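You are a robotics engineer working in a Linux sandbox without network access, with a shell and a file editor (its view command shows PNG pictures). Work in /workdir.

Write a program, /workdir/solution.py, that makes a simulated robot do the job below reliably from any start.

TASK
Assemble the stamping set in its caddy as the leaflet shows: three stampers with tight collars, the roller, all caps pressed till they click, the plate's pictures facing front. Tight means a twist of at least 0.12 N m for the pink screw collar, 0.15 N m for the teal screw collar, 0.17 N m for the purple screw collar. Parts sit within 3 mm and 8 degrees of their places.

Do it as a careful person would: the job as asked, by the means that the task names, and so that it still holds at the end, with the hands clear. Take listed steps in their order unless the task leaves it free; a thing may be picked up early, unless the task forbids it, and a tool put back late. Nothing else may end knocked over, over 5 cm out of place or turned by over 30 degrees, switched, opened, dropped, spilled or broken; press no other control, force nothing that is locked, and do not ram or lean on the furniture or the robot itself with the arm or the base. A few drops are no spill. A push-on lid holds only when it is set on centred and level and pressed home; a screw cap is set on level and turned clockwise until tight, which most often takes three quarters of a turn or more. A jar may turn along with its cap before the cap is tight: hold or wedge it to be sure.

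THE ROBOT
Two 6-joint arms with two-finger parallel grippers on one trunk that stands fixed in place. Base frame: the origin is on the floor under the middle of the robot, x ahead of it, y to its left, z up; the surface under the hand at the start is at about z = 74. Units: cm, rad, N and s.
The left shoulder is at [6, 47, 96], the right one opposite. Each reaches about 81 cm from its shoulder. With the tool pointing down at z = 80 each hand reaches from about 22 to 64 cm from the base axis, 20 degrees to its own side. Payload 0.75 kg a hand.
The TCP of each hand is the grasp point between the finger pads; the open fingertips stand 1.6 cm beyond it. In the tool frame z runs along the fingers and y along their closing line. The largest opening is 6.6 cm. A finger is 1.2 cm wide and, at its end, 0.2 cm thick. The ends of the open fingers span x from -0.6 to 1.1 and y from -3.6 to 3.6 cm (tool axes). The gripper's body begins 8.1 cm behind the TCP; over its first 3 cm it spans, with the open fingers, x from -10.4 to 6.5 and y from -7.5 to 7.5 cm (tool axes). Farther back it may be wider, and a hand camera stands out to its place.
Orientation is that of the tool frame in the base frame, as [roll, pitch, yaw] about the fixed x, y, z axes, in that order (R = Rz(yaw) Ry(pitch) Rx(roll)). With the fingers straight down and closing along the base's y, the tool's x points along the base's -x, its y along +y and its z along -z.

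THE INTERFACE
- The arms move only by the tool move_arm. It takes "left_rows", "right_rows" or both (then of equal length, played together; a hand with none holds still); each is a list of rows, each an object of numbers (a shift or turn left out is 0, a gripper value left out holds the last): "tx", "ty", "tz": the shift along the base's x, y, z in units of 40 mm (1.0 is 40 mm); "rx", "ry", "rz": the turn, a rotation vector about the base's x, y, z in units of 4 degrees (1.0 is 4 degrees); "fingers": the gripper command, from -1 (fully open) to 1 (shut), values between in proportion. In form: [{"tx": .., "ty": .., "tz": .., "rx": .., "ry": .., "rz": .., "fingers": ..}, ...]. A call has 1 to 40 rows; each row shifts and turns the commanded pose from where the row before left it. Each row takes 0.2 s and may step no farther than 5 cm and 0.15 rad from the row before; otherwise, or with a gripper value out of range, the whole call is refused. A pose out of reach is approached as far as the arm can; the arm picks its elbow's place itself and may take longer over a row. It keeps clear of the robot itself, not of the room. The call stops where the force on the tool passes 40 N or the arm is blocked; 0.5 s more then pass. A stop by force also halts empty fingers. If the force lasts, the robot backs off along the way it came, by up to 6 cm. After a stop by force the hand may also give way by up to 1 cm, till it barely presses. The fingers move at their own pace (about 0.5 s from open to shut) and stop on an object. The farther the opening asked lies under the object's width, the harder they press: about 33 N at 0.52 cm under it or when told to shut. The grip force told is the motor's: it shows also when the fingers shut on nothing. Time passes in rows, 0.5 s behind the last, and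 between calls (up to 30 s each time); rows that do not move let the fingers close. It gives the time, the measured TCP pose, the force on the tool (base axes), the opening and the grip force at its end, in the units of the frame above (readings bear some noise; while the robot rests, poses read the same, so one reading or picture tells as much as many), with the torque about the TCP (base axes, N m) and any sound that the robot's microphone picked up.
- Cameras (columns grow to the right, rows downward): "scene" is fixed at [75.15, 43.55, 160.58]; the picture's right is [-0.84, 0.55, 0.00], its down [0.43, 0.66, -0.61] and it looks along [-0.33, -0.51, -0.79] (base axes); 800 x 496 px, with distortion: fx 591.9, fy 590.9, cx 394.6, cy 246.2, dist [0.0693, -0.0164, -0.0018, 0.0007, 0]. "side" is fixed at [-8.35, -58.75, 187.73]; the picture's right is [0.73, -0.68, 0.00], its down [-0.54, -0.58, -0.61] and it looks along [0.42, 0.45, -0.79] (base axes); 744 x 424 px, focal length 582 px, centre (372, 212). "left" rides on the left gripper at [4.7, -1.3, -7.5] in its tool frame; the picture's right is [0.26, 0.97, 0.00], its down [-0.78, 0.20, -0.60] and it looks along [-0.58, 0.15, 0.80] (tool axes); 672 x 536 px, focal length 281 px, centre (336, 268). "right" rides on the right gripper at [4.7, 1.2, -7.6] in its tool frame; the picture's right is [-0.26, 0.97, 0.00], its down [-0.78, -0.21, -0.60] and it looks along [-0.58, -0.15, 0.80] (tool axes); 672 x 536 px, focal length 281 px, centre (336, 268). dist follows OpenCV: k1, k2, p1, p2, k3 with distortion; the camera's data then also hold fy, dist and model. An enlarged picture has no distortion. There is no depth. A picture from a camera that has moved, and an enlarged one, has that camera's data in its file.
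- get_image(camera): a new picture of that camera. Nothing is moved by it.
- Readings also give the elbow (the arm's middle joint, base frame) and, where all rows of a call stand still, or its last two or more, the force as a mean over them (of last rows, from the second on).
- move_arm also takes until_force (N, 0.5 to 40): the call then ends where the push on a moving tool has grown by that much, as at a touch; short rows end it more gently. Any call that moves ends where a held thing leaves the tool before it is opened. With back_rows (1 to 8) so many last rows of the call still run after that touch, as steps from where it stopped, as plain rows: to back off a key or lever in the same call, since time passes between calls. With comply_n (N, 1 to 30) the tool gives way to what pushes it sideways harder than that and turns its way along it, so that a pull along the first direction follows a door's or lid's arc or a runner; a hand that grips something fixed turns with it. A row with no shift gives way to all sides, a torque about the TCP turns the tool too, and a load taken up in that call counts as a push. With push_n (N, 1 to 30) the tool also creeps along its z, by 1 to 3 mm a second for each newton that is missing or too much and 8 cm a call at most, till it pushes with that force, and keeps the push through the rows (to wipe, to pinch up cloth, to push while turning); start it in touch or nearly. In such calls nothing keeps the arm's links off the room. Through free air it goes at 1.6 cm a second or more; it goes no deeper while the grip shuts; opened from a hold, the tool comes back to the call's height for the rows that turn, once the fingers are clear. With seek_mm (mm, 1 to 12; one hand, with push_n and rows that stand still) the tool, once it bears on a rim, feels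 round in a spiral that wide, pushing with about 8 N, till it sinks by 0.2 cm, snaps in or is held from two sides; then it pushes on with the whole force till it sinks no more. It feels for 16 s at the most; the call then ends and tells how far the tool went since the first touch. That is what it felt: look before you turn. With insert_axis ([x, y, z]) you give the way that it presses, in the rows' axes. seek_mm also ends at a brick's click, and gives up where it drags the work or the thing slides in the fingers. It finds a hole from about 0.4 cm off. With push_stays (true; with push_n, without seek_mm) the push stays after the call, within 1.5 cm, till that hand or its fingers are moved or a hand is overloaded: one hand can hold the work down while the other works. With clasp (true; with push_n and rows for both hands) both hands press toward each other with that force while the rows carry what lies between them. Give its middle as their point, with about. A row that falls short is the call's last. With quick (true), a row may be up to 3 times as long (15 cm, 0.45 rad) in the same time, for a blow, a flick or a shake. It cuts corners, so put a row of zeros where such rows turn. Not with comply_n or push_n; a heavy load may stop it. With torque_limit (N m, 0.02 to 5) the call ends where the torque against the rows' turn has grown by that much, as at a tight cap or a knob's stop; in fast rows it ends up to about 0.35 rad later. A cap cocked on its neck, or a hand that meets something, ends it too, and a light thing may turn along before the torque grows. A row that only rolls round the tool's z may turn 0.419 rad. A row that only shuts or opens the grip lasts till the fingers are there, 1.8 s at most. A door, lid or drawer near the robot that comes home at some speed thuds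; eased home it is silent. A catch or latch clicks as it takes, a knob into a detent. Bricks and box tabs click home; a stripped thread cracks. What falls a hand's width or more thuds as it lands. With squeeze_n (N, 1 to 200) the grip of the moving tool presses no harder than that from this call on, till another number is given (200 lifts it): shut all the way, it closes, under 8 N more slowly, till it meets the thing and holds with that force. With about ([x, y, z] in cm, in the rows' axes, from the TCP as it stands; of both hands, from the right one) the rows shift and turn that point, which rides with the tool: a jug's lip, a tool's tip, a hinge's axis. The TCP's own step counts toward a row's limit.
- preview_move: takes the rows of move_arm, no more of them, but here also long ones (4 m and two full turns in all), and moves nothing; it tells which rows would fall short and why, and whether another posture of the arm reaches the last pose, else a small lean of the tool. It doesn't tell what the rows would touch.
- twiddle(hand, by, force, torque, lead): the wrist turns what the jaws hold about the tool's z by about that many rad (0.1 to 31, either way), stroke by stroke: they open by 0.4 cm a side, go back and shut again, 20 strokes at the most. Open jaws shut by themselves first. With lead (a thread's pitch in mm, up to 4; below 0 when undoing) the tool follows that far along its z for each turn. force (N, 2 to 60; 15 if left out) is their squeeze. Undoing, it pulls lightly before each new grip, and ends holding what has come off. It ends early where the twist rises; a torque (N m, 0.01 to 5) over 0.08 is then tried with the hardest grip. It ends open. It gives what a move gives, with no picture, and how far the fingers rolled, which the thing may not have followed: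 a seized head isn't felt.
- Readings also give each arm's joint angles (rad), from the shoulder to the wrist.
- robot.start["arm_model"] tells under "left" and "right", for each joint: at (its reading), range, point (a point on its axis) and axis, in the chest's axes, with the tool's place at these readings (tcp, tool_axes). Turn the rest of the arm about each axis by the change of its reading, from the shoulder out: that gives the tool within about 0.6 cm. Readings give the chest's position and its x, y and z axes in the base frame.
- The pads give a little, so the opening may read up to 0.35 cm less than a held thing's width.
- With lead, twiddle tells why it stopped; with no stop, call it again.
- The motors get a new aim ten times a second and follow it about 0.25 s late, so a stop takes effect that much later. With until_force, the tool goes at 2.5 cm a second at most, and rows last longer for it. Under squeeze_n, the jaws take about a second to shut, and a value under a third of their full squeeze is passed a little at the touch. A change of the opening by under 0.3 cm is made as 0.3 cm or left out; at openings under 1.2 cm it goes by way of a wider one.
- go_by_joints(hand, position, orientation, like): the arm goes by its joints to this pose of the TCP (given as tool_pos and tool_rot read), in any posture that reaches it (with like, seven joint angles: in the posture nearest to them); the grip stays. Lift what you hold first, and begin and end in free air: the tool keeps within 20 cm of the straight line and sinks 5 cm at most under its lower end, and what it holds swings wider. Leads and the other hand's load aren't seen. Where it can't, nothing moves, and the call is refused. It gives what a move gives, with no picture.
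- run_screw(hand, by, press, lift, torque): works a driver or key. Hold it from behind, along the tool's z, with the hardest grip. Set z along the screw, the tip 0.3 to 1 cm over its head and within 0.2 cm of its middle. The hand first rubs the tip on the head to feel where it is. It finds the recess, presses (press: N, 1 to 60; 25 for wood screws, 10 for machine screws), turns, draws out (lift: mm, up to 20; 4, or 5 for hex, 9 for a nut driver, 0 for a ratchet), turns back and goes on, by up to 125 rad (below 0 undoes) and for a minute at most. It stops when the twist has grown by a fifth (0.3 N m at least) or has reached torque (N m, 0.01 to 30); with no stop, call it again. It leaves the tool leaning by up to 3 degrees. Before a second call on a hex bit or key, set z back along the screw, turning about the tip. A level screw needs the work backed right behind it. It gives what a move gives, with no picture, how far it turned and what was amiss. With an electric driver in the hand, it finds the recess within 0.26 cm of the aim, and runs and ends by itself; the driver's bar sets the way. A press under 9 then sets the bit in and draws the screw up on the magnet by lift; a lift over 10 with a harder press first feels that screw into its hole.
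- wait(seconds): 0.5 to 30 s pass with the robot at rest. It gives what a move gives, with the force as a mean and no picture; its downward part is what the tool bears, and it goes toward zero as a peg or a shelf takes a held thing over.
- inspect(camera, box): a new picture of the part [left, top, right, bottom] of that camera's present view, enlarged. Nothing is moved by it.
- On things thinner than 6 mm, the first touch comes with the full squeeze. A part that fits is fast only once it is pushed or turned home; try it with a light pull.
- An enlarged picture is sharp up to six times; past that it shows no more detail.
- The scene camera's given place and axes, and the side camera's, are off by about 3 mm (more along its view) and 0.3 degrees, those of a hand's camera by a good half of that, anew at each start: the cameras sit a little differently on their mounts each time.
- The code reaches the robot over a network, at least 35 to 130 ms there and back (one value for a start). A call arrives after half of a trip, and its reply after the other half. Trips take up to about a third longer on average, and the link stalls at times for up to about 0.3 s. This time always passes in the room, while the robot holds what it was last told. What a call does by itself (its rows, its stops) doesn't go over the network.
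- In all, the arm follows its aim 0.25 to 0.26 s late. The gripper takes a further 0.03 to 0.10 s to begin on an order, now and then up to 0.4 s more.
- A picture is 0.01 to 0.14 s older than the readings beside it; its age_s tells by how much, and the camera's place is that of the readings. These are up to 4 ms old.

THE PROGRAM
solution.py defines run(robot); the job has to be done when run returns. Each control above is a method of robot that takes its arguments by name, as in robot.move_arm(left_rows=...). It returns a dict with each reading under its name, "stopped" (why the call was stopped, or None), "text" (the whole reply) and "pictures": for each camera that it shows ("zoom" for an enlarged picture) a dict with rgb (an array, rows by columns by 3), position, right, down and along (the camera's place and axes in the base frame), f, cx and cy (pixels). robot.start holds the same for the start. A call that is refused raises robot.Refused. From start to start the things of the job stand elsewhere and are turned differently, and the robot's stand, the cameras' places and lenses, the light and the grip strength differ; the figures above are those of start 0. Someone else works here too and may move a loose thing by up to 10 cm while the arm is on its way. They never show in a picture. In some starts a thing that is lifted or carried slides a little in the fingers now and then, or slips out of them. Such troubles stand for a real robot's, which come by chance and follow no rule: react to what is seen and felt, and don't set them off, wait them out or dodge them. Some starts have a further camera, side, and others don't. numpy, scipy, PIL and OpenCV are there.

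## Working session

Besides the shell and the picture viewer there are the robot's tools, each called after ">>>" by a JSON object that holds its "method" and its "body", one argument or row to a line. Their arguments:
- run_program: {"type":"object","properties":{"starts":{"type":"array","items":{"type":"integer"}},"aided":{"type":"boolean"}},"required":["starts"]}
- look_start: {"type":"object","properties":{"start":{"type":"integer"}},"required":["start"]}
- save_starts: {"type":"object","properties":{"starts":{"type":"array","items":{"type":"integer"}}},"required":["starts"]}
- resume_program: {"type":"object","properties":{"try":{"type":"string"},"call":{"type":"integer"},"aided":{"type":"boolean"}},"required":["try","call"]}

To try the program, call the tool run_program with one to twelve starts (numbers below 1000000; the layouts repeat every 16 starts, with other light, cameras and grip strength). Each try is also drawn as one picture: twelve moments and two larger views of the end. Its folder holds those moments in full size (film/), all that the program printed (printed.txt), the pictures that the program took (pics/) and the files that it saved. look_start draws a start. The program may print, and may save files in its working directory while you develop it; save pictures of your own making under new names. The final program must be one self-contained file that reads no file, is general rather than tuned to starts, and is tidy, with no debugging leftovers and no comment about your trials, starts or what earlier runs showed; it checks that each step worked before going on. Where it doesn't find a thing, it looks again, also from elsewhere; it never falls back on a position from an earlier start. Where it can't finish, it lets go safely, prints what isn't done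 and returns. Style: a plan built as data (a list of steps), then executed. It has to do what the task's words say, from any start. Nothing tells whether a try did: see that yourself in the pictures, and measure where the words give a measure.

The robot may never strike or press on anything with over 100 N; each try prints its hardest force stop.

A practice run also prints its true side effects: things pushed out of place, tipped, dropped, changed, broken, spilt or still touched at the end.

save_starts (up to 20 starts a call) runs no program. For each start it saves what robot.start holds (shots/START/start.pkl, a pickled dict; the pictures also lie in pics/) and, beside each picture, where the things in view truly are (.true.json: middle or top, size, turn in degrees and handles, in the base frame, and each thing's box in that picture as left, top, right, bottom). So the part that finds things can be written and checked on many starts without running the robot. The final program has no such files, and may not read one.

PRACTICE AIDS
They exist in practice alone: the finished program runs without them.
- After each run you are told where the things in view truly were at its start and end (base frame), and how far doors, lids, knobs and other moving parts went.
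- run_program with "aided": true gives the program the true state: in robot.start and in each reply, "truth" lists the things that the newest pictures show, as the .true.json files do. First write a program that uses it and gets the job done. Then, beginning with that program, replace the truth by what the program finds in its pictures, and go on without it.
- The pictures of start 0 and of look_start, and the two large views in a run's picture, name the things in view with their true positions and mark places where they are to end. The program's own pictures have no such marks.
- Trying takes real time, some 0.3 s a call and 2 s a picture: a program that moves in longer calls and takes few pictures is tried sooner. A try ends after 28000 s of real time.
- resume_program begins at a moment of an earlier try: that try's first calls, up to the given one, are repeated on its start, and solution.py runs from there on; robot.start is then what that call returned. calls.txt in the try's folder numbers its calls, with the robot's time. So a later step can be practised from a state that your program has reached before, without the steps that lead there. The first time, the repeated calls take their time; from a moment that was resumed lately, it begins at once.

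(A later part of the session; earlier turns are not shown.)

```bash
cd /workdir; cat src/55_planner.py src/60_rig.py
```

```text
# ---------------------------------------------------------------- choosing grasps

SPINS, LEANS = rad(np.arange(0, 360, 15)), rad(np.arange(-150, 151, 7.5))
MOST_TILT, MOST_SKEW, FINGER_ROOM, REGRASP_COST = rad(62), rad(12), 1.7, 7.0
# An elbow that is bent less than this moves the hand in jerks.
SUPPLE_ELBOW = 0.85
JOINT_COMFORT = np.array([0.2, 0.2, 0.3, 0.8, 0.3, 0.4])


def opening_for(grip):
    return min(grip.width + FINGER_ROOM + 8 * abs(grip.skew), FULL_OPENING)


def lookout(tool, rise):
    """A pose this much higher than the tool's, from which its camera still sees what lay between the fingers."""
    return shift(rise * (1 + 0.5 * tool[..., 2, 2:3]) * Z) @ tool @ shift(-0.5 * rise * Z)


def squeeze_cost(room, least, ample, weight):
    return np.where(room < least, np.inf, weight * ramp(room, ample, least) ** 2)


def station_cost(scene, hand, tools, opening, rise, stack, carried=None, strained=False):
    """How bad it is to bring the tool straight down, from this high, to each of these poses.

    The parts of the stack are the ones worked on; the fingers may come close to them.
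    Strained, the arm goes right up to its joints' limits and the camera's housing may graze the caddy.
    """
    tilts = np.arccos(np.clip(-tools[:, 2, 2], -1, 1))
    costs = np.where(tilts > MOST_TILT, np.inf, 0.6 * (tilts / MOST_TILT) ** 2 + 4 * np.abs(tools[:, 2, 1]))
    outline, worst = gripper_points(opening), np.zeros(len(tools))
    give = 0.7 * strained * (outline[:, 0] > 6)
    for station in (tools, shift(0.4 * rise * Z) @ tools, shift(rise * Z) @ tools, lookout(tools, rise + 2)):
        alive = np.flatnonzero(np.isfinite(costs + worst))
        q = hand.model.solve(station[alive])
        cost = squeeze_cost((np.minimum(q - JOINT_LOW, JOINT_HIGH - q) + 0.032 * strained) / JOINT_COMFORT, 0, 1, 2.5).sum(1)
        reached = np.isfinite(cost)
        points = apply(station[alive[reached]], outline)
        cost[reached] += squeeze_cost((scene.over_ground(points, stack) + give).min(1), 0.1, 0.45 + 0.7 * strained, 3)
        cost[reached] += squeeze_cost(scene.to_obstacles(points, [carried, *stack], 1.6).min(1), 0.25, 1.6, 5)
        worst[alive] = np.maximum(worst[alive], cost)
    return costs + worst


def grasps_on(shape, mount):
    """Tool poses in a part's frame, by grip, spin and lean, and what speaks against each.

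    The plate is held flat between the pads, best so that the camera on this mount sees all of its lower edge.
    """
    poses, costs = [], []
    for grip in shape.grips:
        tools = shift(grip.height * Z + grip.aside * Y) @ tool_frame(SPINS[:, None], LEANS) @ shift(-PAD - grip.short * Z)
        fits = shape_distance(shape, np.eye(4), apply(tools, finger_points(grip.width + 0.2))).min(-1) > 0
        cost = grip.cost
        if shape.kind == 'plate':
            fits &= np.abs(tools[..., 0, 1]) > 0.99
            corners = apply(inv(tools @ mount), np.array([-3 * Y, 3 * Y]))
            cost = cost + 3 * ramp(np.arctan2(-corners[..., 1], corners[..., 2]).max(-1), rad(37), rad(46))
        poses.append(tools)
        costs.append(np.where(fits, cost, np.inf))
    return np.array(poses), np.array(costs)


@dataclass(eq=False)
class Place:
    """Where a part may be put: its pose, how deep it sinks in there, on what, and the cost still to come."""
    pose: np.ndarray
    entry: float = 0.0
    stack: tuple = ()
    value: float = 0.0
    is_seat: bool = False


@dataclass
class Grasp:
    hand: Hand
    tool: np.ndarray
    grip: Grip
    rise: float


class Route:
    """Chooses the hand and the grasp that take a part to its seat, by way of rests on the board if need be."""

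    def __init__(self, scene, hands, part, seats):
        self.scene, self.hands, self.part, self.places = scene, hands, part, list(seats)
        self.grasps, self.dislikes = grasps_on(part.shape, hands[0].model.mount)
        self.onward = np.min([self.fold(self.table(seat)) + seat.value for seat in seats], 0)

    def rise(self, place, grip):
        """How far the hand has to come up to clear the part, or for the part to come clear."""
        top = apply(place.pose, self.part.shape.points)[:, 2].max()
        return max(top - apply(place.pose, grip.height * Z[None])[0, 2] + 1.6, place.entry + 0.6)

    def cost(self, hand, place, tools, grip):
        there = Part(self.part.name, self.part.shape, place.pose)

        def station(poses):
            return station_cost(self.scene, hand, poses, opening_for(grip), self.rise(place, grip),
                                (there, *place.stack), self.part)

        costs = station(tools)
        if place.is_seat:
            sight = unit(tools[:, :3, :3] @ (hand.model.mount[:3, 3] - PAD))
            costs += np.minimum(((np.arcsin(sight[:, 2]) - rad(38)) / rad(25)) ** 2, 2.5)
            costs += ramp(tools[:, 2, 0], 0, 0.5) + 1.5 * ramp(tools[:, 2, 2], -0.75, -0.45)
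            if self.part.shape.kind in ('collar', 'cap'):
                costs += 12 * ramp(hand.model.solve(tools)[:, 2], SUPPLE_ELBOW, SUPPLE_ELBOW - 0.25)
            if self.part.shape.kind == 'collar':
                for angle, most in ((-45, 3), (-80, 1)):
                    costs += np.minimum(station(place.pose @ turn(Z, rad(angle)) @ inv(place.pose) @ tools), most)
        return costs

    def table(self, place):
        """The cost of every hand and grasp for the part in this place."""
        costs = np.full((len(self.hands), *self.dislikes.shape), np.inf)
        for (h, hand), (g, grip) in itertools.product(enumerate(self.hands), enumerate(self.part.shape.grips)):
            usable = np.isfinite(self.dislikes[g])
            costs[h, g][usable] = self.cost(hand, place, place.pose @ self.grasps[g][usable], grip)
        return costs

    def fold(self, costs):
        """The costs if the part may be put down with any spin that leaves it the same."""
        period = max(1, round(self.part.shape.symmetry / SPINS[1]))
        return np.tile(costs.reshape(*costs.shape[:2], -1, period, len(LEANS)).min(2), (len(SPINS) // period, 1))

    def free_spots(self):
        """A few spots on the board with the most room round them."""
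        grid = np.array(list(itertools.product(np.arange(-17, 7, 1.5), np.arange(-28, 29, 2.0), [BOARD_TOP])))
        spots = apply(self.scene.board, grid)
        room = np.min([self.scene.to_obstacles(spots + Z, [self.part], 7.0), -self.scene.inset(CADDY_BOX, spots),
                       self.scene.inset(BOARD_BOX, spots) + 1], 0)
        chosen = []
        for index in np.argsort(-room):
            if room[index] > self.part.shape.radius + 1 and all(norm(spots[index] - spot) > 9 for spot in chosen):
                chosen.append(spots[index])
        return chosen[:5]

    def add_rests(self, tilts):
        """Brings rests on the board into play, each valued by the cheapest way on from there."""
        shape, rests = self.part.shape, []
        for spot, tilt in itertools.product(self.free_spots(), tilts):
            for yaw in rad(np.arange(0, 360, 30)) if tilt else [0.0]:
                pose = shape.resting(spot, rad(tilt), yaw)
                points = apply(pose, shape.points)
                if min(self.scene.to_obstacles(points, [self.part]).min(), -self.scene.inset(CADDY_BOX, points).max(),
                       self.scene.inset(BOARD_BOX, points).min() + 0.5) > 0.8:
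                    rests.append(Place(pose))
        tables = [self.table(rest) for rest in rests]
        for _ in range(3):
            for rest, table in zip(rests, tables):
                rest.value = (table + self.dislikes + self.onward).min() + REGRASP_COST * (1 if rest.pose[2, 2] > 0.9 else 1.3)
                self.onward = np.minimum(self.onward, self.fold(table) + rest.value)
        self.places += [rest for rest in rests if np.isfinite(rest.value)]

    def choose_grasp(self):
        """The best grasp for the part as it lies; a hand that is at work likes to stay as it is."""
        place, shape = self.origin(), self.part.shape
        taking = self.table(place) + self.dislikes
        for h, hand in enumerate(self.hands):
            if not hand.parked and norm(hand.pose[:3, 3] - self.part.middle) < 15:
                turned = norm(twist_to(hand.pose, place.pose @ self.grasps)[..., 3:], axis=-1)
                taking[h] += np.minimum(2 * turned, 1.0) - 1.0
        if (taking + self.onward).min() > REGRASP_COST + 3 and all(place.is_seat for place in self.places):
            self.add_rests([tilt for tilt in shape.rests[:2] if tilt == 0 or place.pose[2, 2] < 0.7])
        totals = taking + self.onward
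        if not np.isfinite(totals.min()):
            return self.strained_grasp(place)
        h, g, s, k = np.unravel_index(totals.argmin(), totals.shape)
        return Grasp(self.hands[h], place.pose @ self.grasps[g, s, k], shape.grips[g], self.rise(place, shape.grips[g]))

    def strained_grasp(self, place):
        """A grasp at the very limit of reach. It may come askew to the part, good enough to fetch it nearer."""
        shape, options = self.part.shape, []
        frames = tool_frame(*np.meshgrid(rad(np.arange(0, 360, 5)), rad(np.arange(-60, 61, 2)), rad(np.arange(-40, 41, 8))))
        skews = np.arcsin(np.clip(frames[..., :3, 1] @ place.pose[:3, 2], -1, 1))
        frames, skews = frames[np.abs(skews) < rad(45)], skews[np.abs(skews) < rad(45)]
        there = Part(self.part.name, shape, place.pose)
        for hand, grip in itertools.product(self.hands, shape.grips if shape.kind != 'plate' else []):
            heights = grip.height + (shape.height / 2 - grip.height) * np.abs(skews) / rad(100)
            tools = shift(apply(place.pose, heights[:, None] * Z) + 0.3 * Z) @ frames @ shift(-PAD - 0.2 * Z)
            costs = station_cost(self.scene, hand, tools, FULL_OPENING, self.rise(place, grip), (there, *place.stack), self.part, True)
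            costs += (skews / MOST_SKEW) ** 2
            best = costs.argmin()
            askew = replace(grip, height=heights[best], skew=skews[best])
            options.append((costs[best], Grasp(hand, tools[best], askew, self.rise(place, grip))))
        cost, grasp = min(options, key=lambda option: option[0], default=(np.inf, None))
        if not np.isfinite(cost):
            raise Trouble(f'no grasp takes the {self.part.name} to its place')
        return grasp

    def origin(self):
        """The part's present place; it may stand in a holder or sit askew in its seat."""
        seat = self.places[0]
        if self.part.shape.alike(seat.pose, self.part.pose):
            return Place(self.part.pose, seat.entry, seat.stack, value=100.0)
        return Place(self.part.pose, 2.0 if self.scene.to_holders(self.part.pose[:3, 3]) < 0.5 else 0.0, value=100.0)

    def choose_place(self, hand, grip, places):
        """The best of these places for the part as it is held, and the pose that it is to have there."""
        shape, best = self.part.shape, (np.inf, None, None)
        for place in sorted(places, key=lambda place: place.value):
            if place.value < best[0]:
                keyed = shape.symmetry and (place.entry or shape.kind == 'plate')
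                spins = turn(Z, np.arange(0, 2 * np.pi - 0.01, shape.symmetry if keyed else rad(7.5)))
                costs = self.cost(hand, place, place.pose @ spins @ inv(hand.hold), grip) + place.value
                if costs.min() < best[0]:
                    best = (costs.min(), place, place.pose @ spins[costs.argmin()])
        return best[1:]


def work_poses(scene, hand, spot, point, opening, stack):
    """Tool poses, by tilt and azimuth, that put a point of the tool on a spot, and their costs."""
    azimuths = heading(spot - hand.model.shoulder) + rad(np.arange(-90, 91, 7.5))
    tools = shift(spot) @ tool_frame(azimuths, rad(np.arange(10, 41, 6))[:, None]) @ shift(-point)
    costs = station_cost(scene, hand, tools.reshape(-1, 4, 4), opening, 2.5, stack)
    return tools, costs.reshape(tools.shape[:2])


def choose_stroke(scene, hands, spot, opening, stack):
    """The hand, its first pose and the angle for clockwise strokes about the vertical through a spot."""
    options = []
    for hand in hands:
        tools, costs = work_poses(scene, hand, spot, PAD, opening, stack)
        for steps in (4, 6, 8, 10, 12, 14):
            worst = np.lib.stride_tricks.sliding_window_view(costs, steps + 1, axis=1).max(-1)
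            tilt, last = np.unravel_index(worst.argmin(), worst.shape)
            options.append((worst.min() + 30 / steps, hand, tools[tilt, last + steps], steps * rad(7.5)))
    cost, *choice = min(options, key=lambda option: option[0])
    if not np.isfinite(cost):
        raise Trouble('no hand has room to turn the collar')
    return choice


def choose_press(scene, hands, spot, stack, point=FINGERTIP, facing=0.0):
    """The hand and its pose for pressing a spot with the shut fingers; facing weighs the wish to come from the front."""
    options = []
    for hand in hands:
        tools, costs = work_poses(scene, hand, spot + 0.6 * Z, point, 0.0, stack)
        costs += facing * heading(tools[..., :3, 2]) ** 2
        options.append((costs.min(), hand, shift(-0.6 * Z) @ tools[np.unravel_index(costs.argmin(), costs.shape)]))
    cost, *choice = min(options, key=lambda option: option[0])
    if not np.isfinite(cost):
        raise Trouble('no hand has room to press')
    return choice


# ---------------------------------------------------------------- moving about and looking

# Views for a hand: the pad's place in the caddy's frame, and the tool's tilt, roll and swing in degrees.
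# They are given for the left hand and mirrored for the right.
CALIBRATION_VIEWS = (((-12, 10, 20), 10, 0, 0), ((-6, 6, 14), 25, -40, 10), ((-8, 12, 13), 10, 50, 0),
                     ((-2, 2, 13), 35, 0, -20), ((-8, 16, 13), 0, -80, 0), ((-10, 0, 13), 20, 40, 0))
SEARCH_VIEWS = (((-8, 22, 24), 15, -30, 0), ((2, 24, 22), 35, 0, 0), ((-4, 34, 18), 10, 0, 0),
                ((-16, 24, 22), 0, 60, 0), ((-16, 2, 24), 10, 0, 0), ((0, 4, 18), 30, 0, 0))
# A hand parks this far from its shoulder and this high, swung inward by one of these angles.
PARKING_REACH, PARKING_HEIGHT, PARKING_ANGLES = 27.5, 104.0, (71, 20, 0)
TABLE_SPOTS = np.array(list(itertools.product(range(26, 70, 2), range(-44, 36, 2), [TABLE_HEIGHT + 2])))
FIXED_CAMERA_DOUBT = np.diag([0.4] * 3 + [0.006] * 3)


class Rig:
    """The two hands and the cameras in the scene."""

    def __init__(self, robot):
        self.link = Link(robot)
        self.hands = [Hand(self.link, name) for name in ('left', 'right')]
        self.fixed_cameras = [name for name in ('scene', 'side') if name in robot.start['pictures']]
        self.scene, self.finder, self.fixed_poses, self.gains = None, None, {}, {}
        self.caddy_touched = False

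    def prepare(self):
        """Finds the caddy, calibrates both arms on it and finds the parts."""
        caddy = self.search_caddy()
        self.scene = Scene(caddy)
        self.finder = Finder(self.scene)
        views = self.tour(CALIBRATION_VIEWS)
        if not all(hand.model.calibrated for hand in self.hands):
            views += self.tour(SEARCH_VIEWS + CALIBRATION_VIEWS)
        self.scene.leaflet = find_leaflet(views, caddy)
        self.survey(self.overview() + [views])

    def parking_poses(self, hand):
        """The poses in which a hand may park, first those that hide least of the table from the fixed cameras."""
        def hidden(pose):
            shares = []
            for picture in (self.link.robot.start['pictures'][camera] for camera in self.fixed_cameras):
                view = View(picture, camera_of(picture))
                for hull in hand.hulls(hand.joints_for(pose)):
                    view.hide(hull, 1)
                shares.append(view.sample(1 - view.clear, view.project(TABLE_SPOTS)).mean())
            return round(10 * (shares[0] + sum(shares)))

        foot = np.r_[hand.model.shoulder[:2], PARKING_HEIGHT]
        azimuths = -hand.left * rad(PARKING_ANGLES)
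        return sorted(shift(foot + PARKING_REACH * compass(azimuths)) @ tool_frame(azimuths, 0.0), key=hidden)

    def search_caddy(self):
        """Parks the hands so that a fixed camera sees the caddy, and gives its pose."""
        for hand in self.hands:
            hand.anchor()
            hand.set_fingers(FULL_OPENING)
        for poses in zip(*map(self.parking_poses, self.hands)):
            for hand, pose in zip(self.hands, poses):
                hand.follow([hand.joints_for(pose)])
                hand.parking, hand.parked = pose, True
            for camera in self.fixed_cameras:
                caddy = find_caddy(self.fixed_view(camera))
                if caddy is not None:
                    return caddy
        raise Trouble('the caddy is not to be seen')

    def travel(self, hand, goal):
        """Goes by the joints to a pose, rising on the way as little as keeps the hand and its load clear."""
        for other in self.hands:
            if other is not hand:
                self.park(other)
        self.swing(hand, goal)

    def park(self, hand):
        if not hand.parked:
            self.swing(hand, hand.parking)
            hand.parked = True

    def swing(self, hand, goal):
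        points, wanted = gripper_points(hand.opening), 4.5
        if hand.part:
            points, wanted = np.r_[points, apply(hand.hold, hand.part.shape.points[::3])], 2.0
        hand.fix, hand.trim = np.eye(4), 0.3 * hand.trim
        ends = np.array([hand.intent, hand.joints_for(goal)])
        for lift in np.arange(0, 0.5, 0.03):
            high = lifted(ends, lift)
            swept = apply(hand.model.tool(np.linspace(*high, 30)), points)
            if min(self.scene.to_obstacles(swept, [hand.part], wanted).min(), self.scene.over_ground(swept).min()) >= wanted:
                break
        for corner, speed in ((high[0], 2.0), (high[1], 3.0), (ends[1], 2.0)):
            if np.abs(corner - hand.intent).max() > 0.002:
                hand.follow([corner], speed)
        hand.restate()

    def hide_arms(self, view, hands, margin):
        for hand in hands:
            for hull in hand.hulls(hand.q):
                view.hide(hull, margin)

    def balance(self, camera, view, may_learn=False):
        """Takes a camera's colour cast out of its view; the cast is learned from the caddy."""
        if may_learn and self.gains.get(camera) is None:
            self.gains[camera] = white_balance(view, self.scene.caddy)
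        if self.gains.get(camera) is not None:
            view.balance(self.gains[camera])

    def fixed_view(self, camera):
        picture = self.link.picture(camera)
        view = View(picture, self.fixed_poses.get(camera, upright_pose(camera_of(picture))))
        self.hide_arms(view, self.hands, 1)
        return view

    def tiles(self, camera):
        """Enlarged views of the board and the table round it."""
        whole, tiles = self.fixed_view(camera), []
        if camera in self.fixed_poses:
            self.follow_caddy(whole, 0.02 * FIXED_CAMERA_DOUBT, 1.5)
            self.caddy_touched = False
        elif self.register(whole, FIXED_CAMERA_DOUBT, untouched=True, least=0.5):
            self.fixed_poses[camera] = whole.pose
        self.balance(camera, whole, may_learn=True)
        for x, y in itertools.product((-17, 8), (-29, 0, 29)):
            pixels = whole.project(apply(self.scene.board, np.array([x, y, 0]) + BOX_CORNERS * [15, 18, 3.2]))
            low, high = np.maximum(pixels.min(0), 0), np.minimum(pixels.max(0), whole.clear.shape[::-1])
            if (high - low).min() > 20:
                tiles.append(View(self.link.picture(camera, np.r_[low, high]), whole.pose))
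                self.hide_arms(tiles[-1], self.hands, 3)
                self.balance(camera, tiles[-1])
        return tiles

    def free_of_parts(self, view):
        mask = view.clear.copy()
        self.scene.cover(view, self.scene.standing(), 0.25, mask)
        for box in (PLATE_HOLDER, HANDLE_BLOCK):
            self.scene.cover_box(view, self.scene.fixture(box), 0.2, mask)
        return mask

    def register(self, view, doubt, untouched=False, least=LEAST_SUPPORT):
        """Corrects a view's pose, off by the doubt's twists, by the caddy; gives the fit if it holds."""
        mask = self.free_of_parts(view)
        fit = fit_caddy(view, self.scene.caddy, doubt, mask, untouched)
        if self.caddy_touched and fit.count > 45:
            if fit.support < 0.8 and self.follow_caddy(view, doubt, 0.5):
                fit = fit_caddy(view, self.scene.caddy, doubt, mask)
            self.caddy_touched = fit.support < SURE_SUPPORT
        if fit.count < 25 or fit.support < least:
            return None
        view.pose, view.registered = self.scene.caddy @ inv(fit.pose) @ view.pose, True
        return fit

    def follow_caddy(self, view, doubt, reach):
        """Looks whether the caddy has slid, by about this reach."""
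        freedom = np.c_[doubt, sliding_freedom(view, self.scene.caddy, reach)]
        fit = fit_caddy(view, self.scene.caddy, freedom, self.free_of_parts(view))
        slid = fit.count > 45 and fit.support > SURE_SUPPORT and norm(twist_to(fit.pose, self.scene.caddy) * [1, 1, 0, 0, 0, 12]) > 0.25
        if slid:
            self.scene.slide_caddy(fit.pose)
        return slid

    def look(self, hand):
        """A view from a hand's camera; where it shows the caddy, it also tells where the hand truly is."""
        picture, q = self.link.picture(hand.name), hand.q
        pose, covariance = hand.model.predict(q)
        view = View(picture, pose)
        for side in (-1, 1):
            view.hide(apply(hand.model.tool(q), finger_corners(hand.opening, side)), 6)
        self.hide_arms(view, [other for other in self.hands if other is not hand], 3)
        if hand.part:
            hand.part.pose = hand.model.tool(q) @ hand.hold
        untouched = not any(part.pose is not None for part in self.scene.parts.values())
        fit = self.register(view, np.linalg.cholesky(covariance), untouched, SURE_SUPPORT if untouched else LEAST_SUPPORT)
        if fit:
            hand.model.learn(q, view.pose, fit.information)
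            hand.fix = view.pose @ inv(hand.model.predict(q)[0])
        else:
            view.pose = hand.fix @ pose
        self.balance(hand.name, view, may_learn=view.registered)
        if hand.part:
            hand.part.pose = hand.pose @ hand.hold
        return view

    def tour(self, stations):
        views = []
        for hand in self.hands:
            for place, tilt, roll, swing in stations:
                spot = apply(self.scene.board, np.array([place]) * [1, hand.left, 1])[0]
                azimuth = heading(spot - hand.model.shoulder) + rad(swing) * hand.left
                pose = shift(spot) @ tool_frame(azimuth, rad(tilt), rad(roll) * hand.left) @ shift(-PAD)
                if within_limits(hand.model.solve(pose)):
                    self.travel(hand, pose)
                    known, view = len(hand.model.sightings), self.look(hand)
                    if hand.model.calibrated or len(hand.model.sightings) > known:
                        views.append(view)
        return views

    def overview(self):
        """The enlarged views of each fixed camera, with both hands out of the way."""
        for hand in self.hands:
            self.park(hand)
        return [self.tiles(camera) for camera in self.fixed_cameras]

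    def survey(self, groups):
        """Checks that the loose parts are where they were, and searches for those that are not."""
        loose = [part for part in self.scene.parts.values() if not part.placed]
        for part in loose:
            if part.pose is not None:
                part.score = self.finder.confirm(sum(groups, []), part, part.pose).score
        self.finder.search(groups, loose)
        if any(part.pose is None or part.score < LEAST_SCORE + 0.08 for part in loose):
            self.finder.search([self.tour(SEARCH_VIEWS), *groups], loose)
        for part in loose:
            if part.pose is None and part.berths:
                part.pose = part.berths[-1]

    def locate(self, hand, part):
        """Measures a loose part from close by; if it has been moved, looks for it round there."""
        view, was = self.look(hand), part.middle
        sighting = self.finder.identify(view, part, was, 2.0, thorough=True)
        unchanged = self.finder.fit_resting(view, part, part.pose, 1.0)
        trust = 0.05 if part.tumbled else 0.35 if part.pose[2, 2] > 0.9 or part.score > 0.85 else 0.15
        if unchanged.score + trust * max(part.score - 0.4, 0) > sighting.score:
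            sighting = unchanged
        if sighting.score < FAIR_SCORE:
            part.pose = None
            elsewhere = [self.finder.identify(view, part, seed, 1.5 + 0.35 * part.shape.height, thorough=True)
                         for seed in self.finder.seeds(view, part.shape.colour) if norm(seed - was) < 14]
            sighting = max([sighting] + [s for s in elsewhere if s.score > FAIR_SCORE], key=lambda s: s.score)
        if sighting.score < LEAST_SCORE:
            raise Trouble(f'the {part.name} is not where it was')
        part.pose, part.score = sighting.pose, max(sighting.score, part.score * (sighting is unchanged))

    def measure_held(self, hand, view, grounded=False):
        """Measures how a part sits in the fingers; it may have slid, or nodded about the line between the pads."""
        part, tool = hand.part, hand.pose
        axis, closing, pad = part.pose[:3, 2], tool[:3, 1], apply(tool, PAD[None])[0]
        crop = self.finder.close_window(view, part, part.pose)
        spin = 0.0 if part.shape.kind != 'barrel' else 0.12 if grounded else 0.03
        askew = (0.04 if grounded else 0.012) + 0.3 * abs(axis @ closing)

        def nodded(angle):
            return shift(pad) @ turn(closing, angle) @ shift(-pad) @ part.pose

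        def fit(starts, shifts, nod, reach):
            turns = np.c_[closing * nod, axis * spin, np.cross(axis, closing) * askew]
            freedom = np.block([[shifts, np.zeros((3, 3))], [np.zeros((3, 3)), turns]])
            return max((self.finder.refine(crop, part, start, freedom, reach, pad) for start in starts), key=lambda s: s.score)

        sliding = tool[:3, :3] * [0.3, 0.1, 0.3]
        if grounded:
            sighting = fit([part.pose], np.diag([0.2, 0.2, 0.06]), 0.05, 0.45)
        else:
            sighting = fit([part.pose], tool[:3, :3] * 0.05, 0.025, 0.25)
        if grounded or sighting.score < hand.hold_score - 0.03:
            free = grounded or hand.bumped
            starts = nodded([0.0, -0.25, 0.25] if free and part.shape.kind != 'plate' else [0.0])
            slid = fit(starts, sliding, 0.12 if free else 0.05, 0.6)
            sighting = slid if slid.score > sighting.score + (0.05 if hand.bumped else 0.09) else sighting
        if not grounded and sighting.score < hand.hold_score - 0.15:
            falling = unit(closing * closing[2] - Z)
            starts = [shift(drop * falling) @ pose for drop in np.arange(0, 2.1, 0.4) for pose in nodded(np.arange(-4, 5) * 0.15)]
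            unlike = self.finder.unlike(crop, part)
            slid = fit(sorted(starts, key=lambda pose: -overlap(crop, part.shape, pose, unlike))[:5], sliding, 0.08, 0.45)
            sighting = slid if slid.score > sighting.score + 0.14 else sighting
        if sighting.score > 0.3:
            part.pose, hand.hold = sighting.pose, inv(tool) @ sighting.pose
        if grounded:
            hand.first_hold, hand.hold_score = hand.hold, 0.0
        hand.hold_score = max(sighting.score, hand.hold_score)
        hand.hold_in_doubt = sighting.score < 0.45 * hand.hold_score and sighting.support < 0.45
        return sighting
```

```bash
cd /workdir; cat src/30_view.py src/45_scene.py
```

```text
# ---------------------------------------------------------------- pictures

# Hue and its spread in degrees, and the saturations between which a colour begins to count.
HUES = {'pink': (343, 22, 0.14, 0.3), 'teal': (183, 22, 0.2, 0.36), 'purple': (268, 20, 0.16, 0.3),
        'yellow': (46, 12, 0.44, 0.58)}
LEAFLET_ZONE, BOARD_ZONE = 1, 2


def ramp(value, low, high):
    return np.clip((value - low) / (high - low), 0, 1)


def camera_of(picture):
    return make_pose(picture['position'], np.array([picture[k] for k in ('right', 'down', 'along')]).T)


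def upright_pose(pose):
    """The pose with its axes made exactly square."""
    return make_pose(pose[:3, 3], Rotation.from_matrix(pose[:3, :3]).as_matrix())


class Image:
    """Pixels and the feature maps made from them.

    Fineness is in pixels per cm; clear marks the usable pixels; zones number the backgrounds.
    """

    def __init__(self, rgb, fineness=None):
        self.rgb, self.fineness, self.maps = rgb, fineness, {}
        self.clear = np.ones(rgb.shape[:2], np.uint8)
        self.zones = np.zeros_like(self.clear)

    def balance(self, gain):
        self.rgb, self.maps = cv2.transform(self.rgb, np.diag(gain)), {}

    def feature(self, name):
        if name not in self.maps:
            self.maps[name] = self.compute(name).astype(np.float32)
        return self.maps[name]

    def compute(self, name):
        if name == 'smooth':
            return cv2.GaussianBlur(self.rgb.astype(np.float32), (0, 0), 0.8)
        smooth = self.feature('smooth')
        if name == 'hsv':
            return cv2.cvtColor(smooth / 255, cv2.COLOR_RGB2HSV)
        if name == 'light':
            return np.log(smooth.mean(2) + 15)
        if name == 'warmth':
            return np.log((smooth[..., 0] + 15) / (smooth[..., 2] + 15))
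        if name == 'blue':
            red, green, blue = np.moveaxis(smooth, 2, 0)
            blueness = (blue - np.maximum(green, 2 * red - green)) / (blue + 30)
            behind = [blueness[self.zones == zone] for zone in np.unique(self.zones)]
            usual = np.clip(max(np.percentile(values, 35) for values in behind if values.size > blueness.size / 12), 0, 0.13)
            return ramp(blueness, usual + 0.03, usual + 0.2)
        hue, saturation, value = np.moveaxis(self.feature('hsv'), 2, 0)
        if name == 'saturation':
            return saturation
        if name == 'pale':
            return self.paleness() * ramp(saturation, 0.4, 0.28)
        middle, width, pale, full = HUES[name]
        fitting = ramp(np.abs(wrap(hue - middle, 360)), 1.4 * width, 0.8 * width)
        return fitting * ramp(saturation, pale, full) * ramp(saturation * value, 0.02, 0.05)

    def paleness(self):
        """How much whiter each pixel is than any background that may lie behind it."""
        result = np.ones(self.clear.shape, np.float32)
        margin = np.ones((2 * int(0.25 * self.fineness) + 3,) * 2, np.uint8)
        for zone in np.unique(self.zones):
            inside = (self.zones == zone) & (self.clear > 0)
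            if inside.sum() > self.fineness ** 2:
                filled = np.where(inside[..., None], self.rgb, np.median(self.rgb[inside], 0).astype(np.uint8))
                behind = cv2.medianBlur(filled, min(int(4.5 * self.fineness) * 2 + 1, 255))
                red, _, blue = np.moveaxis(np.log((self.feature('smooth') + 15) / (behind + 15.0)), 2, 0)
                greyer = (1.6 * (blue - red) + 0.3 * np.minimum(red, 0)) * (zone != BOARD_ZONE)
                whiter = ramp(np.maximum(blue, greyer), 0.03, 0.2)
                near = cv2.dilate((self.zones == zone).astype(np.uint8), margin) > 0
                result[near] = np.minimum(result, whiter)[near]
        return result

    def evidence(self, colour):
        """How much each pixel looks like a part of this colour, the glints on it included."""
        likeness = self.feature(colour)
        if colour in ('pale', 'blue'):
            return likeness
        if (colour, 'glints') not in self.maps:
            light, glints = self.feature('light'), np.zeros_like(likeness)
            for outline in cv2.findContours((likeness > 0.5).astype(np.uint8), cv2.RETR_EXTERNAL, cv2.CHAIN_APPROX_SIMPLE)[0]:
                if len(outline) > 8:
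                    hull = cv2.fillConvexPoly(np.zeros_like(self.clear), cv2.convexHull(outline), 1) > 0
                    usual = np.median(light[hull & (likeness > 0.5)])
                    glints[hull] = ramp(light[hull], usual + 0.2, usual + 0.5) * ramp(self.feature('warmth')[hull], 0.25, 0.12)
            self.maps[colour, 'glints'] = np.maximum(likeness, 0.8 * glints)
        return self.maps[colour, 'glints']


class View(Image):
    """A picture and the pose of its camera."""

    def __init__(self, picture, pose):
        self.pose, self.registered, rgb = pose, False, picture['rgb']
        self.focal = np.array([picture['f'], picture.get('fy', picture['f'])])
        self.centre = np.array([picture['cx'], picture['cy']]) - 0.5
        if 'dist' in picture:
            matrix = np.array([[self.focal[0], 0, self.centre[0]], [0, self.focal[1], self.centre[1]], [0, 0, 1]])
            rgb = cv2.undistort(rgb, matrix, np.asarray(picture['dist'], float))
        super().__init__(rgb)

    def crop(self, point, half, fineness):
        """The view straight toward a point, out to half cm from it, at no more than this fineness."""
        along = unit(point - self.eye)
        right = unit(np.cross(self.pose[:3, 1], along))
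        axes, distance = np.c_[right, np.cross(along, right), along], norm(point - self.eye)
        native = self.scale(point)
        fineness = min(fineness, max(native, 8.0))
        size, focal = 2 * int(half * fineness), fineness * distance
        grid = np.dstack([*(np.indices((size, size))[::-1] - (size - 1) / 2) / focal, np.ones((size, size))])
        pixels = self.project(self.eye + grid @ axes.T * distance)
        rgb = cv2.GaussianBlur(self.rgb, (0, 0), 0.4 * native / fineness) if native > 1.3 * fineness else self.rgb
        crop = View({'rgb': self.sample(rgb, pixels), 'f': focal, 'cx': size / 2, 'cy': size / 2}, make_pose(self.eye, axes))
        crop.fineness = fineness
        crop.clear = (self.sample(self.clear.astype(np.float32), pixels) > 0.99).astype(np.uint8)
        return crop

    @property
    def eye(self):
        return self.pose[:3, 3]

    def local(self, points):
        return (points - self.eye) @ self.pose[:3, :3]

    def project(self, points):
        local = self.local(points)
        return local[..., :2] / np.maximum(local[..., 2:], 0.3) * self.focal + self.centre

    def scale(self, point):
        """Pixels per cm at this point."""
        return self.focal[0] / max(self.local(point)[2], 1.0)

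    def on_level(self, pixels, height):
        rays = np.concatenate([(pixels - self.centre) / self.focal, np.ones_like(pixels[..., :1])], -1)
        rays = rays @ self.pose[:3, :3].T
        return self.eye + rays * (height - self.eye[2]) / np.minimum(rays[..., 2:], -1e-3)

    @staticmethod
    def sample(image, pixels):
        flat = np.clip(pixels, -1e4, 1e4).astype(np.float32).reshape(-1, pixels.shape[-2], 2)
        values = cv2.remap(image, flat, None, cv2.INTER_LINEAR)
        return values.reshape(pixels.shape[:-1] + image.shape[2:])

    def hide(self, points, margin, mask=None, value=0):
        """Blanks the convex body with these corners, and margin pixels round it."""
        local = self.local(points)
        ahead, behind = local[local[:, 2] >= 0.5], local[local[:, 2] < 0.5]
        if not len(ahead):
            return
        share = (ahead[:, None, 2:] - 0.5) / (ahead[:, None, 2:] - behind[None, :, 2:])
        local = np.r_[ahead, (ahead[:, None] + share * (behind[None] - ahead[:, None])).reshape(-1, 3)]
        hull = cv2.convexHull(np.round(local[:, :2] / local[:, 2:] * self.focal + self.centre).astype(np.int32))
        mask = self.clear if mask is None else mask
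        cv2.fillConvexPoly(mask, hull, value)
        cv2.polylines(mask, [hull], True, value, max(1, int(2 * margin)))


@dataclass
class Edges:
    """Points on a model's edges, the outward normals in the picture and what to look for there."""
    points: np.ndarray
    normals: np.ndarray
    style: np.ndarray
    colour: str = ''


OUTLINE, CREASE, DARKER, WARMER = range(4)


def edge_strength(view, edges, pixels):
    """How much each place along each normal (at half-pixel steps) looks like the edge sought."""
    def fall(values, gap):
        padded = np.pad(values, [(0, 0), (gap, gap)] + [(0, 0)] * (values.ndim - 2), 'edge')
        return padded[:, :-2 * gap], padded[:, 2 * gap:]

    if not edges.colour:
        darker = np.subtract(*fall(view.sample(view.feature('light'), pixels), 2))
        warmer = -np.subtract(*fall(view.sample(view.feature('warmth'), pixels), 2))
        return np.where(edges.style[:, None] == DARKER, darker, warmer)
    inner, outer = fall(view.sample(view.feature('smooth'), pixels), 2)
    contrast = norm(inner - outer, axis=-1) / (0.5 * norm(inner + outer, axis=-1) + 50)
    on_outline = edges.style[:, None] == OUTLINE
    if edges.colour == 'pale':
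        bluer = (inner - outer)[..., 2] / (0.5 * (inner + outer)[..., 2] + 30)
        greyer = -np.subtract(*fall(view.sample(view.feature('saturation'), pixels), 2))
        return np.where(on_outline, 1.5 * (np.maximum(bluer, 0) + np.maximum(greyer, 0)), contrast)
    inside, outside = fall(view.sample(view.feature(edges.colour), pixels), 5)
    return contrast * np.where(on_outline, inside * (1 - 0.85 * outside), np.maximum(inside, outside))


def find_edges(view, edges, reach, clear):
    """Distances (pixels) along the normals to the picture's edges, and which were found and in view."""
    steps = np.arange(-np.ceil(reach) - 2.5, np.ceil(reach) + 2.6, 0.5)
    middles = view.project(edges.points)
    pixels = middles[:, None] + steps[:, None] * edges.normals[:, None]
    usable = view.sample(clear, pixels) > 0
    strength = edge_strength(view, edges, pixels)
    peaks = (strength >= np.roll(strength, 1, 1)) & (strength >= np.roll(strength, -1, 1))
    peaks &= (np.abs(steps) <= reach) & np.roll(usable, 3, 1) & np.roll(usable, -3, 1)
    best = np.clip(np.argmax(strength * peaks * np.exp(-0.7 * (steps / reach) ** 2), 1), 1, len(steps) - 2)
    rows = np.arange(len(best))
    before, peak, after = (strength[rows, best + k] for k in (-1, 0, 1))
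    offsets = steps[best] + 0.25 * np.clip((before - after) / np.minimum(before - 2 * peak + after, -1e-6), -1, 1)
    middle = len(steps) // 2
    in_view = usable[:, middle - 3] & usable[:, middle + 3] & (view.local(edges.points)[:, 2] > 2)
    return offsets, in_view & peaks[rows, best] & (peak > 0.025), in_view


@dataclass
class Fit:
    pose: np.ndarray
    information: np.ndarray
    support: float
    count: int


def fit_edges(views, model, pose, freedom, reaches, pivot=None, masks=None):
    """Fits a pose to the edges in the views.

    model(view, pose) gives the edges; freedom is the 6 x n matrix whose columns are the
    twists about the pivot, one standard deviation long, by which the pose may be off.
    """
    pivot = pose[:3, 3] if pivot is None else pivot
    start, amounts = shift(-pivot) @ pose, np.zeros(freedom.shape[1])
    masks = masks or [view.clear for view in views]
    information, support, count = np.zeros((6, 6)), 0.0, 0
    for reach in reaches:
        slopes, offsets, count = [np.zeros((0, 6))], [np.zeros(0)], 0
        for view, clear in zip(views, masks):
            edges = model(view, pose)
            if not len(edges.points):
                continue
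            offset, found, in_view = find_edges(view, edges, reach, clear)
            local, normals = view.local(edges.points[found]), edges.normals[found] * view.focal
            along = np.c_[normals, -(normals * local[:, :2]).sum(1) / local[:, 2]] / local[:, 2:]
            along = along @ view.pose[:3, :3].T
            slopes.append(np.c_[along, np.cross(edges.points[found] - pivot - freedom[:3] @ amounts, along)])
            offsets.append(offset[found])
            count += in_view.sum()
        slopes, offsets = np.concatenate(slopes), np.concatenate(offsets)
        design, change, width = slopes @ freedom, np.zeros_like(amounts), max(0.3 * reach, 0.6)
        weights = np.ones(len(offsets))
        for spread in (2 * width, width, width, width):
            weights = 1 / (1 + ((offsets - design @ change) / spread) ** 2) ** 2 / (2 * width) ** 2
            normal = design.T @ (design * weights[:, None]) + np.eye(len(amounts))
            change = np.linalg.solve(normal, design.T @ (weights * offsets) - amounts)
        amounts = amounts + change
        twist = freedom @ amounts
        pose = make_pose(pivot + twist[:3], rotation_of(twist[3:])) @ start
        information = slopes.T @ (slopes * weights[:, None])
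        support = (np.abs(offsets - design @ change) < 0.6 * reach).sum() / max(count, 1)
    return Fit(pose, information, support, count)


def best_placing(view, feature, points, signs, place, spread, tries=1500, rounds=5, seed=0):
    """Searches by sampling for the placing at which a pattern of signs best matches a feature map.

    place(amounts) gives the poses of the pattern's points for rows of amounts.
    """
    random = np.random.default_rng(seed)
    image = np.dstack([cv2.GaussianBlur(feature, (0, 0), 1.5), view.clear.astype(np.float32)])
    middle, scatter, best, score = np.zeros(len(spread)), np.diag(spread), None, -1.0
    for _ in range(rounds):
        amounts = middle + random.standard_normal((tries, len(spread))) @ scatter.T
        amounts[0] = middle if best is None else best
        values, seen = np.moveaxis(view.sample(image, view.project(apply(place(amounts), points))), -1, 0)
        total = seen.sum(1, keepdims=True) + 1e-6
        values = values - (values * seen).sum(1, keepdims=True) / total
        pattern = signs - (signs * seen).sum(1, keepdims=True) / total
        scores = (values * pattern * seen).sum(1) / np.sqrt(
            (values ** 2 * seen).sum(1) * (pattern ** 2 * seen).sum(1) + 1.0)
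        scores *= np.minimum(total[:, 0] / (0.35 * len(points)), 1)
        elite = amounts[np.argsort(-scores)[:25]]
        best, score = elite[0], scores.max()
        middle = elite[:5].mean(0)
        scatter = np.linalg.cholesky(np.cov(elite.T) + np.diag((0.02 * spread) ** 2))
    return best, score


# ---------------------------------------------------------------- the scene

# Fixtures in the caddy's frame: middle and half sizes.
BOARD_TOP = -CADDY_HEIGHT
CADDY_BOX = (np.array([0, 0, BOARD_TOP / 2]), np.r_[CADDY_HALF, CADDY_HEIGHT / 2])
BOARD_BOX = (np.r_[BOARD_MIDDLE, BOARD_TOP - BOARD_HEIGHT / 2], np.r_[BOARD_HALF, BOARD_HEIGHT / 2])
PLATE_HOLDER = (np.array([-16.1, -9.5, BOARD_TOP + 0.7]), np.array([1.2, 4.0, 0.7]))
HANDLE_BLOCK = (np.array([5.5, -27.5, BOARD_TOP + 1.0]), np.array([1.8, 1.8, 1.0]))
ROBOT_BENCH = (shift([0, 0, 60]), np.array([20.5, 100, 23.5]))
BOX_CORNERS = np.array(list(itertools.product((-1, 1), repeat=3)))


def outside_distance(excess):
    return norm(np.maximum(excess, 0), axis=-1) + np.minimum(excess.max(-1), 0)


def box_distance(pose, half, points):
    return outside_distance(np.abs((points - pose[:3, 3]) @ pose[:3, :3]) - half)


def shape_distance(shape, pose, points):
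    if shape.kind == 'plate':
        return box_distance(pose @ shift(shape.middle), np.abs(shape.points - shape.middle).max(0), points)
    local = (points - pose[:3, 3]) @ pose[:3, :3]
    out, up = norm(local[..., :2], axis=-1), local[..., 2]
    return np.min([outside_distance(np.stack([out - radius, np.maximum(low - up, up - high)], -1))
                   for low, high, radius in shape.spans], 0)


@dataclass(eq=False)
class Part:
    """A part, where it was last seen (None if lost) and how surely, and whether it is in its place.

    Its berths are the poses, off the ground or in a holder, in which it may be expected.
    One that has tumbled is as likely to lie any way up.
    """
    name: str
    shape: Shape
    pose: np.ndarray = None
    score: float = 0.0
    placed: bool = False
    tumbled: bool = False
    berths: list = field(default_factory=list)

    @property
    def middle(self):
        return self.shape.middle_at(self.pose)

    def expect_at(self, pose):
        self.berths = [berth for berth in self.berths if not self.shape.alike(berth, pose)] + [pose]


class Scene:
    """The caddy, the board (in the frame that the caddy had at first), the leaflet and the parts."""

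    def __init__(self, caddy):
        self.caddy, self.board, self.leaflet = caddy, caddy, None
        self.parts = {name: Part(name, shape) for name, shape in SHAPES.items()}
        self.parts['plate'].berths.append(caddy @ shift(np.r_[PLATE_HOLDER[0][:2], BOARD_TOP]))

    def fixture(self, box):
        return (self.caddy if box is CADDY_BOX else self.board) @ shift(box[0]), box[1]

    def slide_caddy(self, pose):
        """Takes note that the caddy has slid, with what stands in it."""
        moved = make_pose(np.r_[pose[:2, 3], self.caddy[2, 3]], set_upright(pose))
        for part in self.standing():
            if part.placed:
                part.pose = moved @ inv(self.caddy) @ part.pose
        self.caddy = moved

    def standing(self, but=()):
        return [part for part in self.parts.values() if part.pose is not None and part not in but]

    def inset(self, box, point):
        """How far a point lies inside a fixture, seen from above."""
        pose, half = self.fixture(box)
        return (half - np.abs((point - pose[:3, 3]) @ pose[:3, :3]))[..., :2].min(-1)

    def ground(self, point):
        """The spot under a point on the caddy, the board or the table."""
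        drop = (0.0 if self.inset(CADDY_BOX, point) > 0 else CADDY_HEIGHT if self.inset(BOARD_BOX, point) > 0
                else CADDY_HEIGHT + BOARD_HEIGHT)
        return np.r_[point[:2], self.caddy[2, 3] - drop]

    def to_holders(self, point):
        return min(box_distance(*self.fixture(box), point) for box in (PLATE_HOLDER, HANDLE_BLOCK))

    def leaflet_box(self):
        leaning = self.leaflet @ turn(Y, LEAFLET_LEAN) @ shift([0.5, 0, 15])
        return leaning, np.array([0.6, LEAFLET_HALF + 0.5, 15])

    def over_ground(self, points, stack=()):
        """Distances to the table, the board, the caddy and the parts of this stack."""
        distances = [points[..., 2] - self.caddy[2, 3] + CADDY_HEIGHT + BOARD_HEIGHT]
        distances += [box_distance(*self.fixture(box), points) for box in (CADDY_BOX, BOARD_BOX)]
        return np.min(distances + [shape_distance(part.shape, part.pose, points) for part in stack], 0)

    def to_obstacles(self, points, but=(), far=3.0):
        """Distances, up to far, to everything that stands on the ground."""
        distances = np.full(points.shape[:-1], far)
        boxes = [self.fixture(PLATE_HOLDER), self.fixture(HANDLE_BLOCK), ROBOT_BENCH]
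        for box in boxes + ([] if self.leaflet is None else [self.leaflet_box()]):
            distances = np.minimum(distances, box_distance(*box, points))
        for part in self.standing(but):
            near = ((points - part.middle) ** 2).sum(-1) < (part.shape.extent + far) ** 2
            distances[near] = np.minimum(distances[near], shape_distance(part.shape, part.pose, points[near]))
        return distances

    def cover(self, view, parts, margin, mask):
        for part in parts:
            for piece in part.shape.pieces:
                view.hide(apply(part.pose, piece), margin * view.scale(part.middle) + 1, mask)

    def cover_box(self, view, box, margin, mask, value=0):
        pose, half = box
        view.hide(apply(pose, BOX_CORNERS * (half + margin)), 0, mask, value)

    def mark_zones(self, view):
        """Numbers the things that lie behind the parts in a view."""
        if self.leaflet is not None:
            self.cover_box(view, self.leaflet_box(), 0, view.zones, LEAFLET_ZONE)
        for zone, box in enumerate((BOARD_BOX, PLATE_HOLDER, HANDLE_BLOCK, CADDY_BOX), BOARD_ZONE):
            self.cover_box(view, self.fixture(box), 0, view.zones, zone)
```

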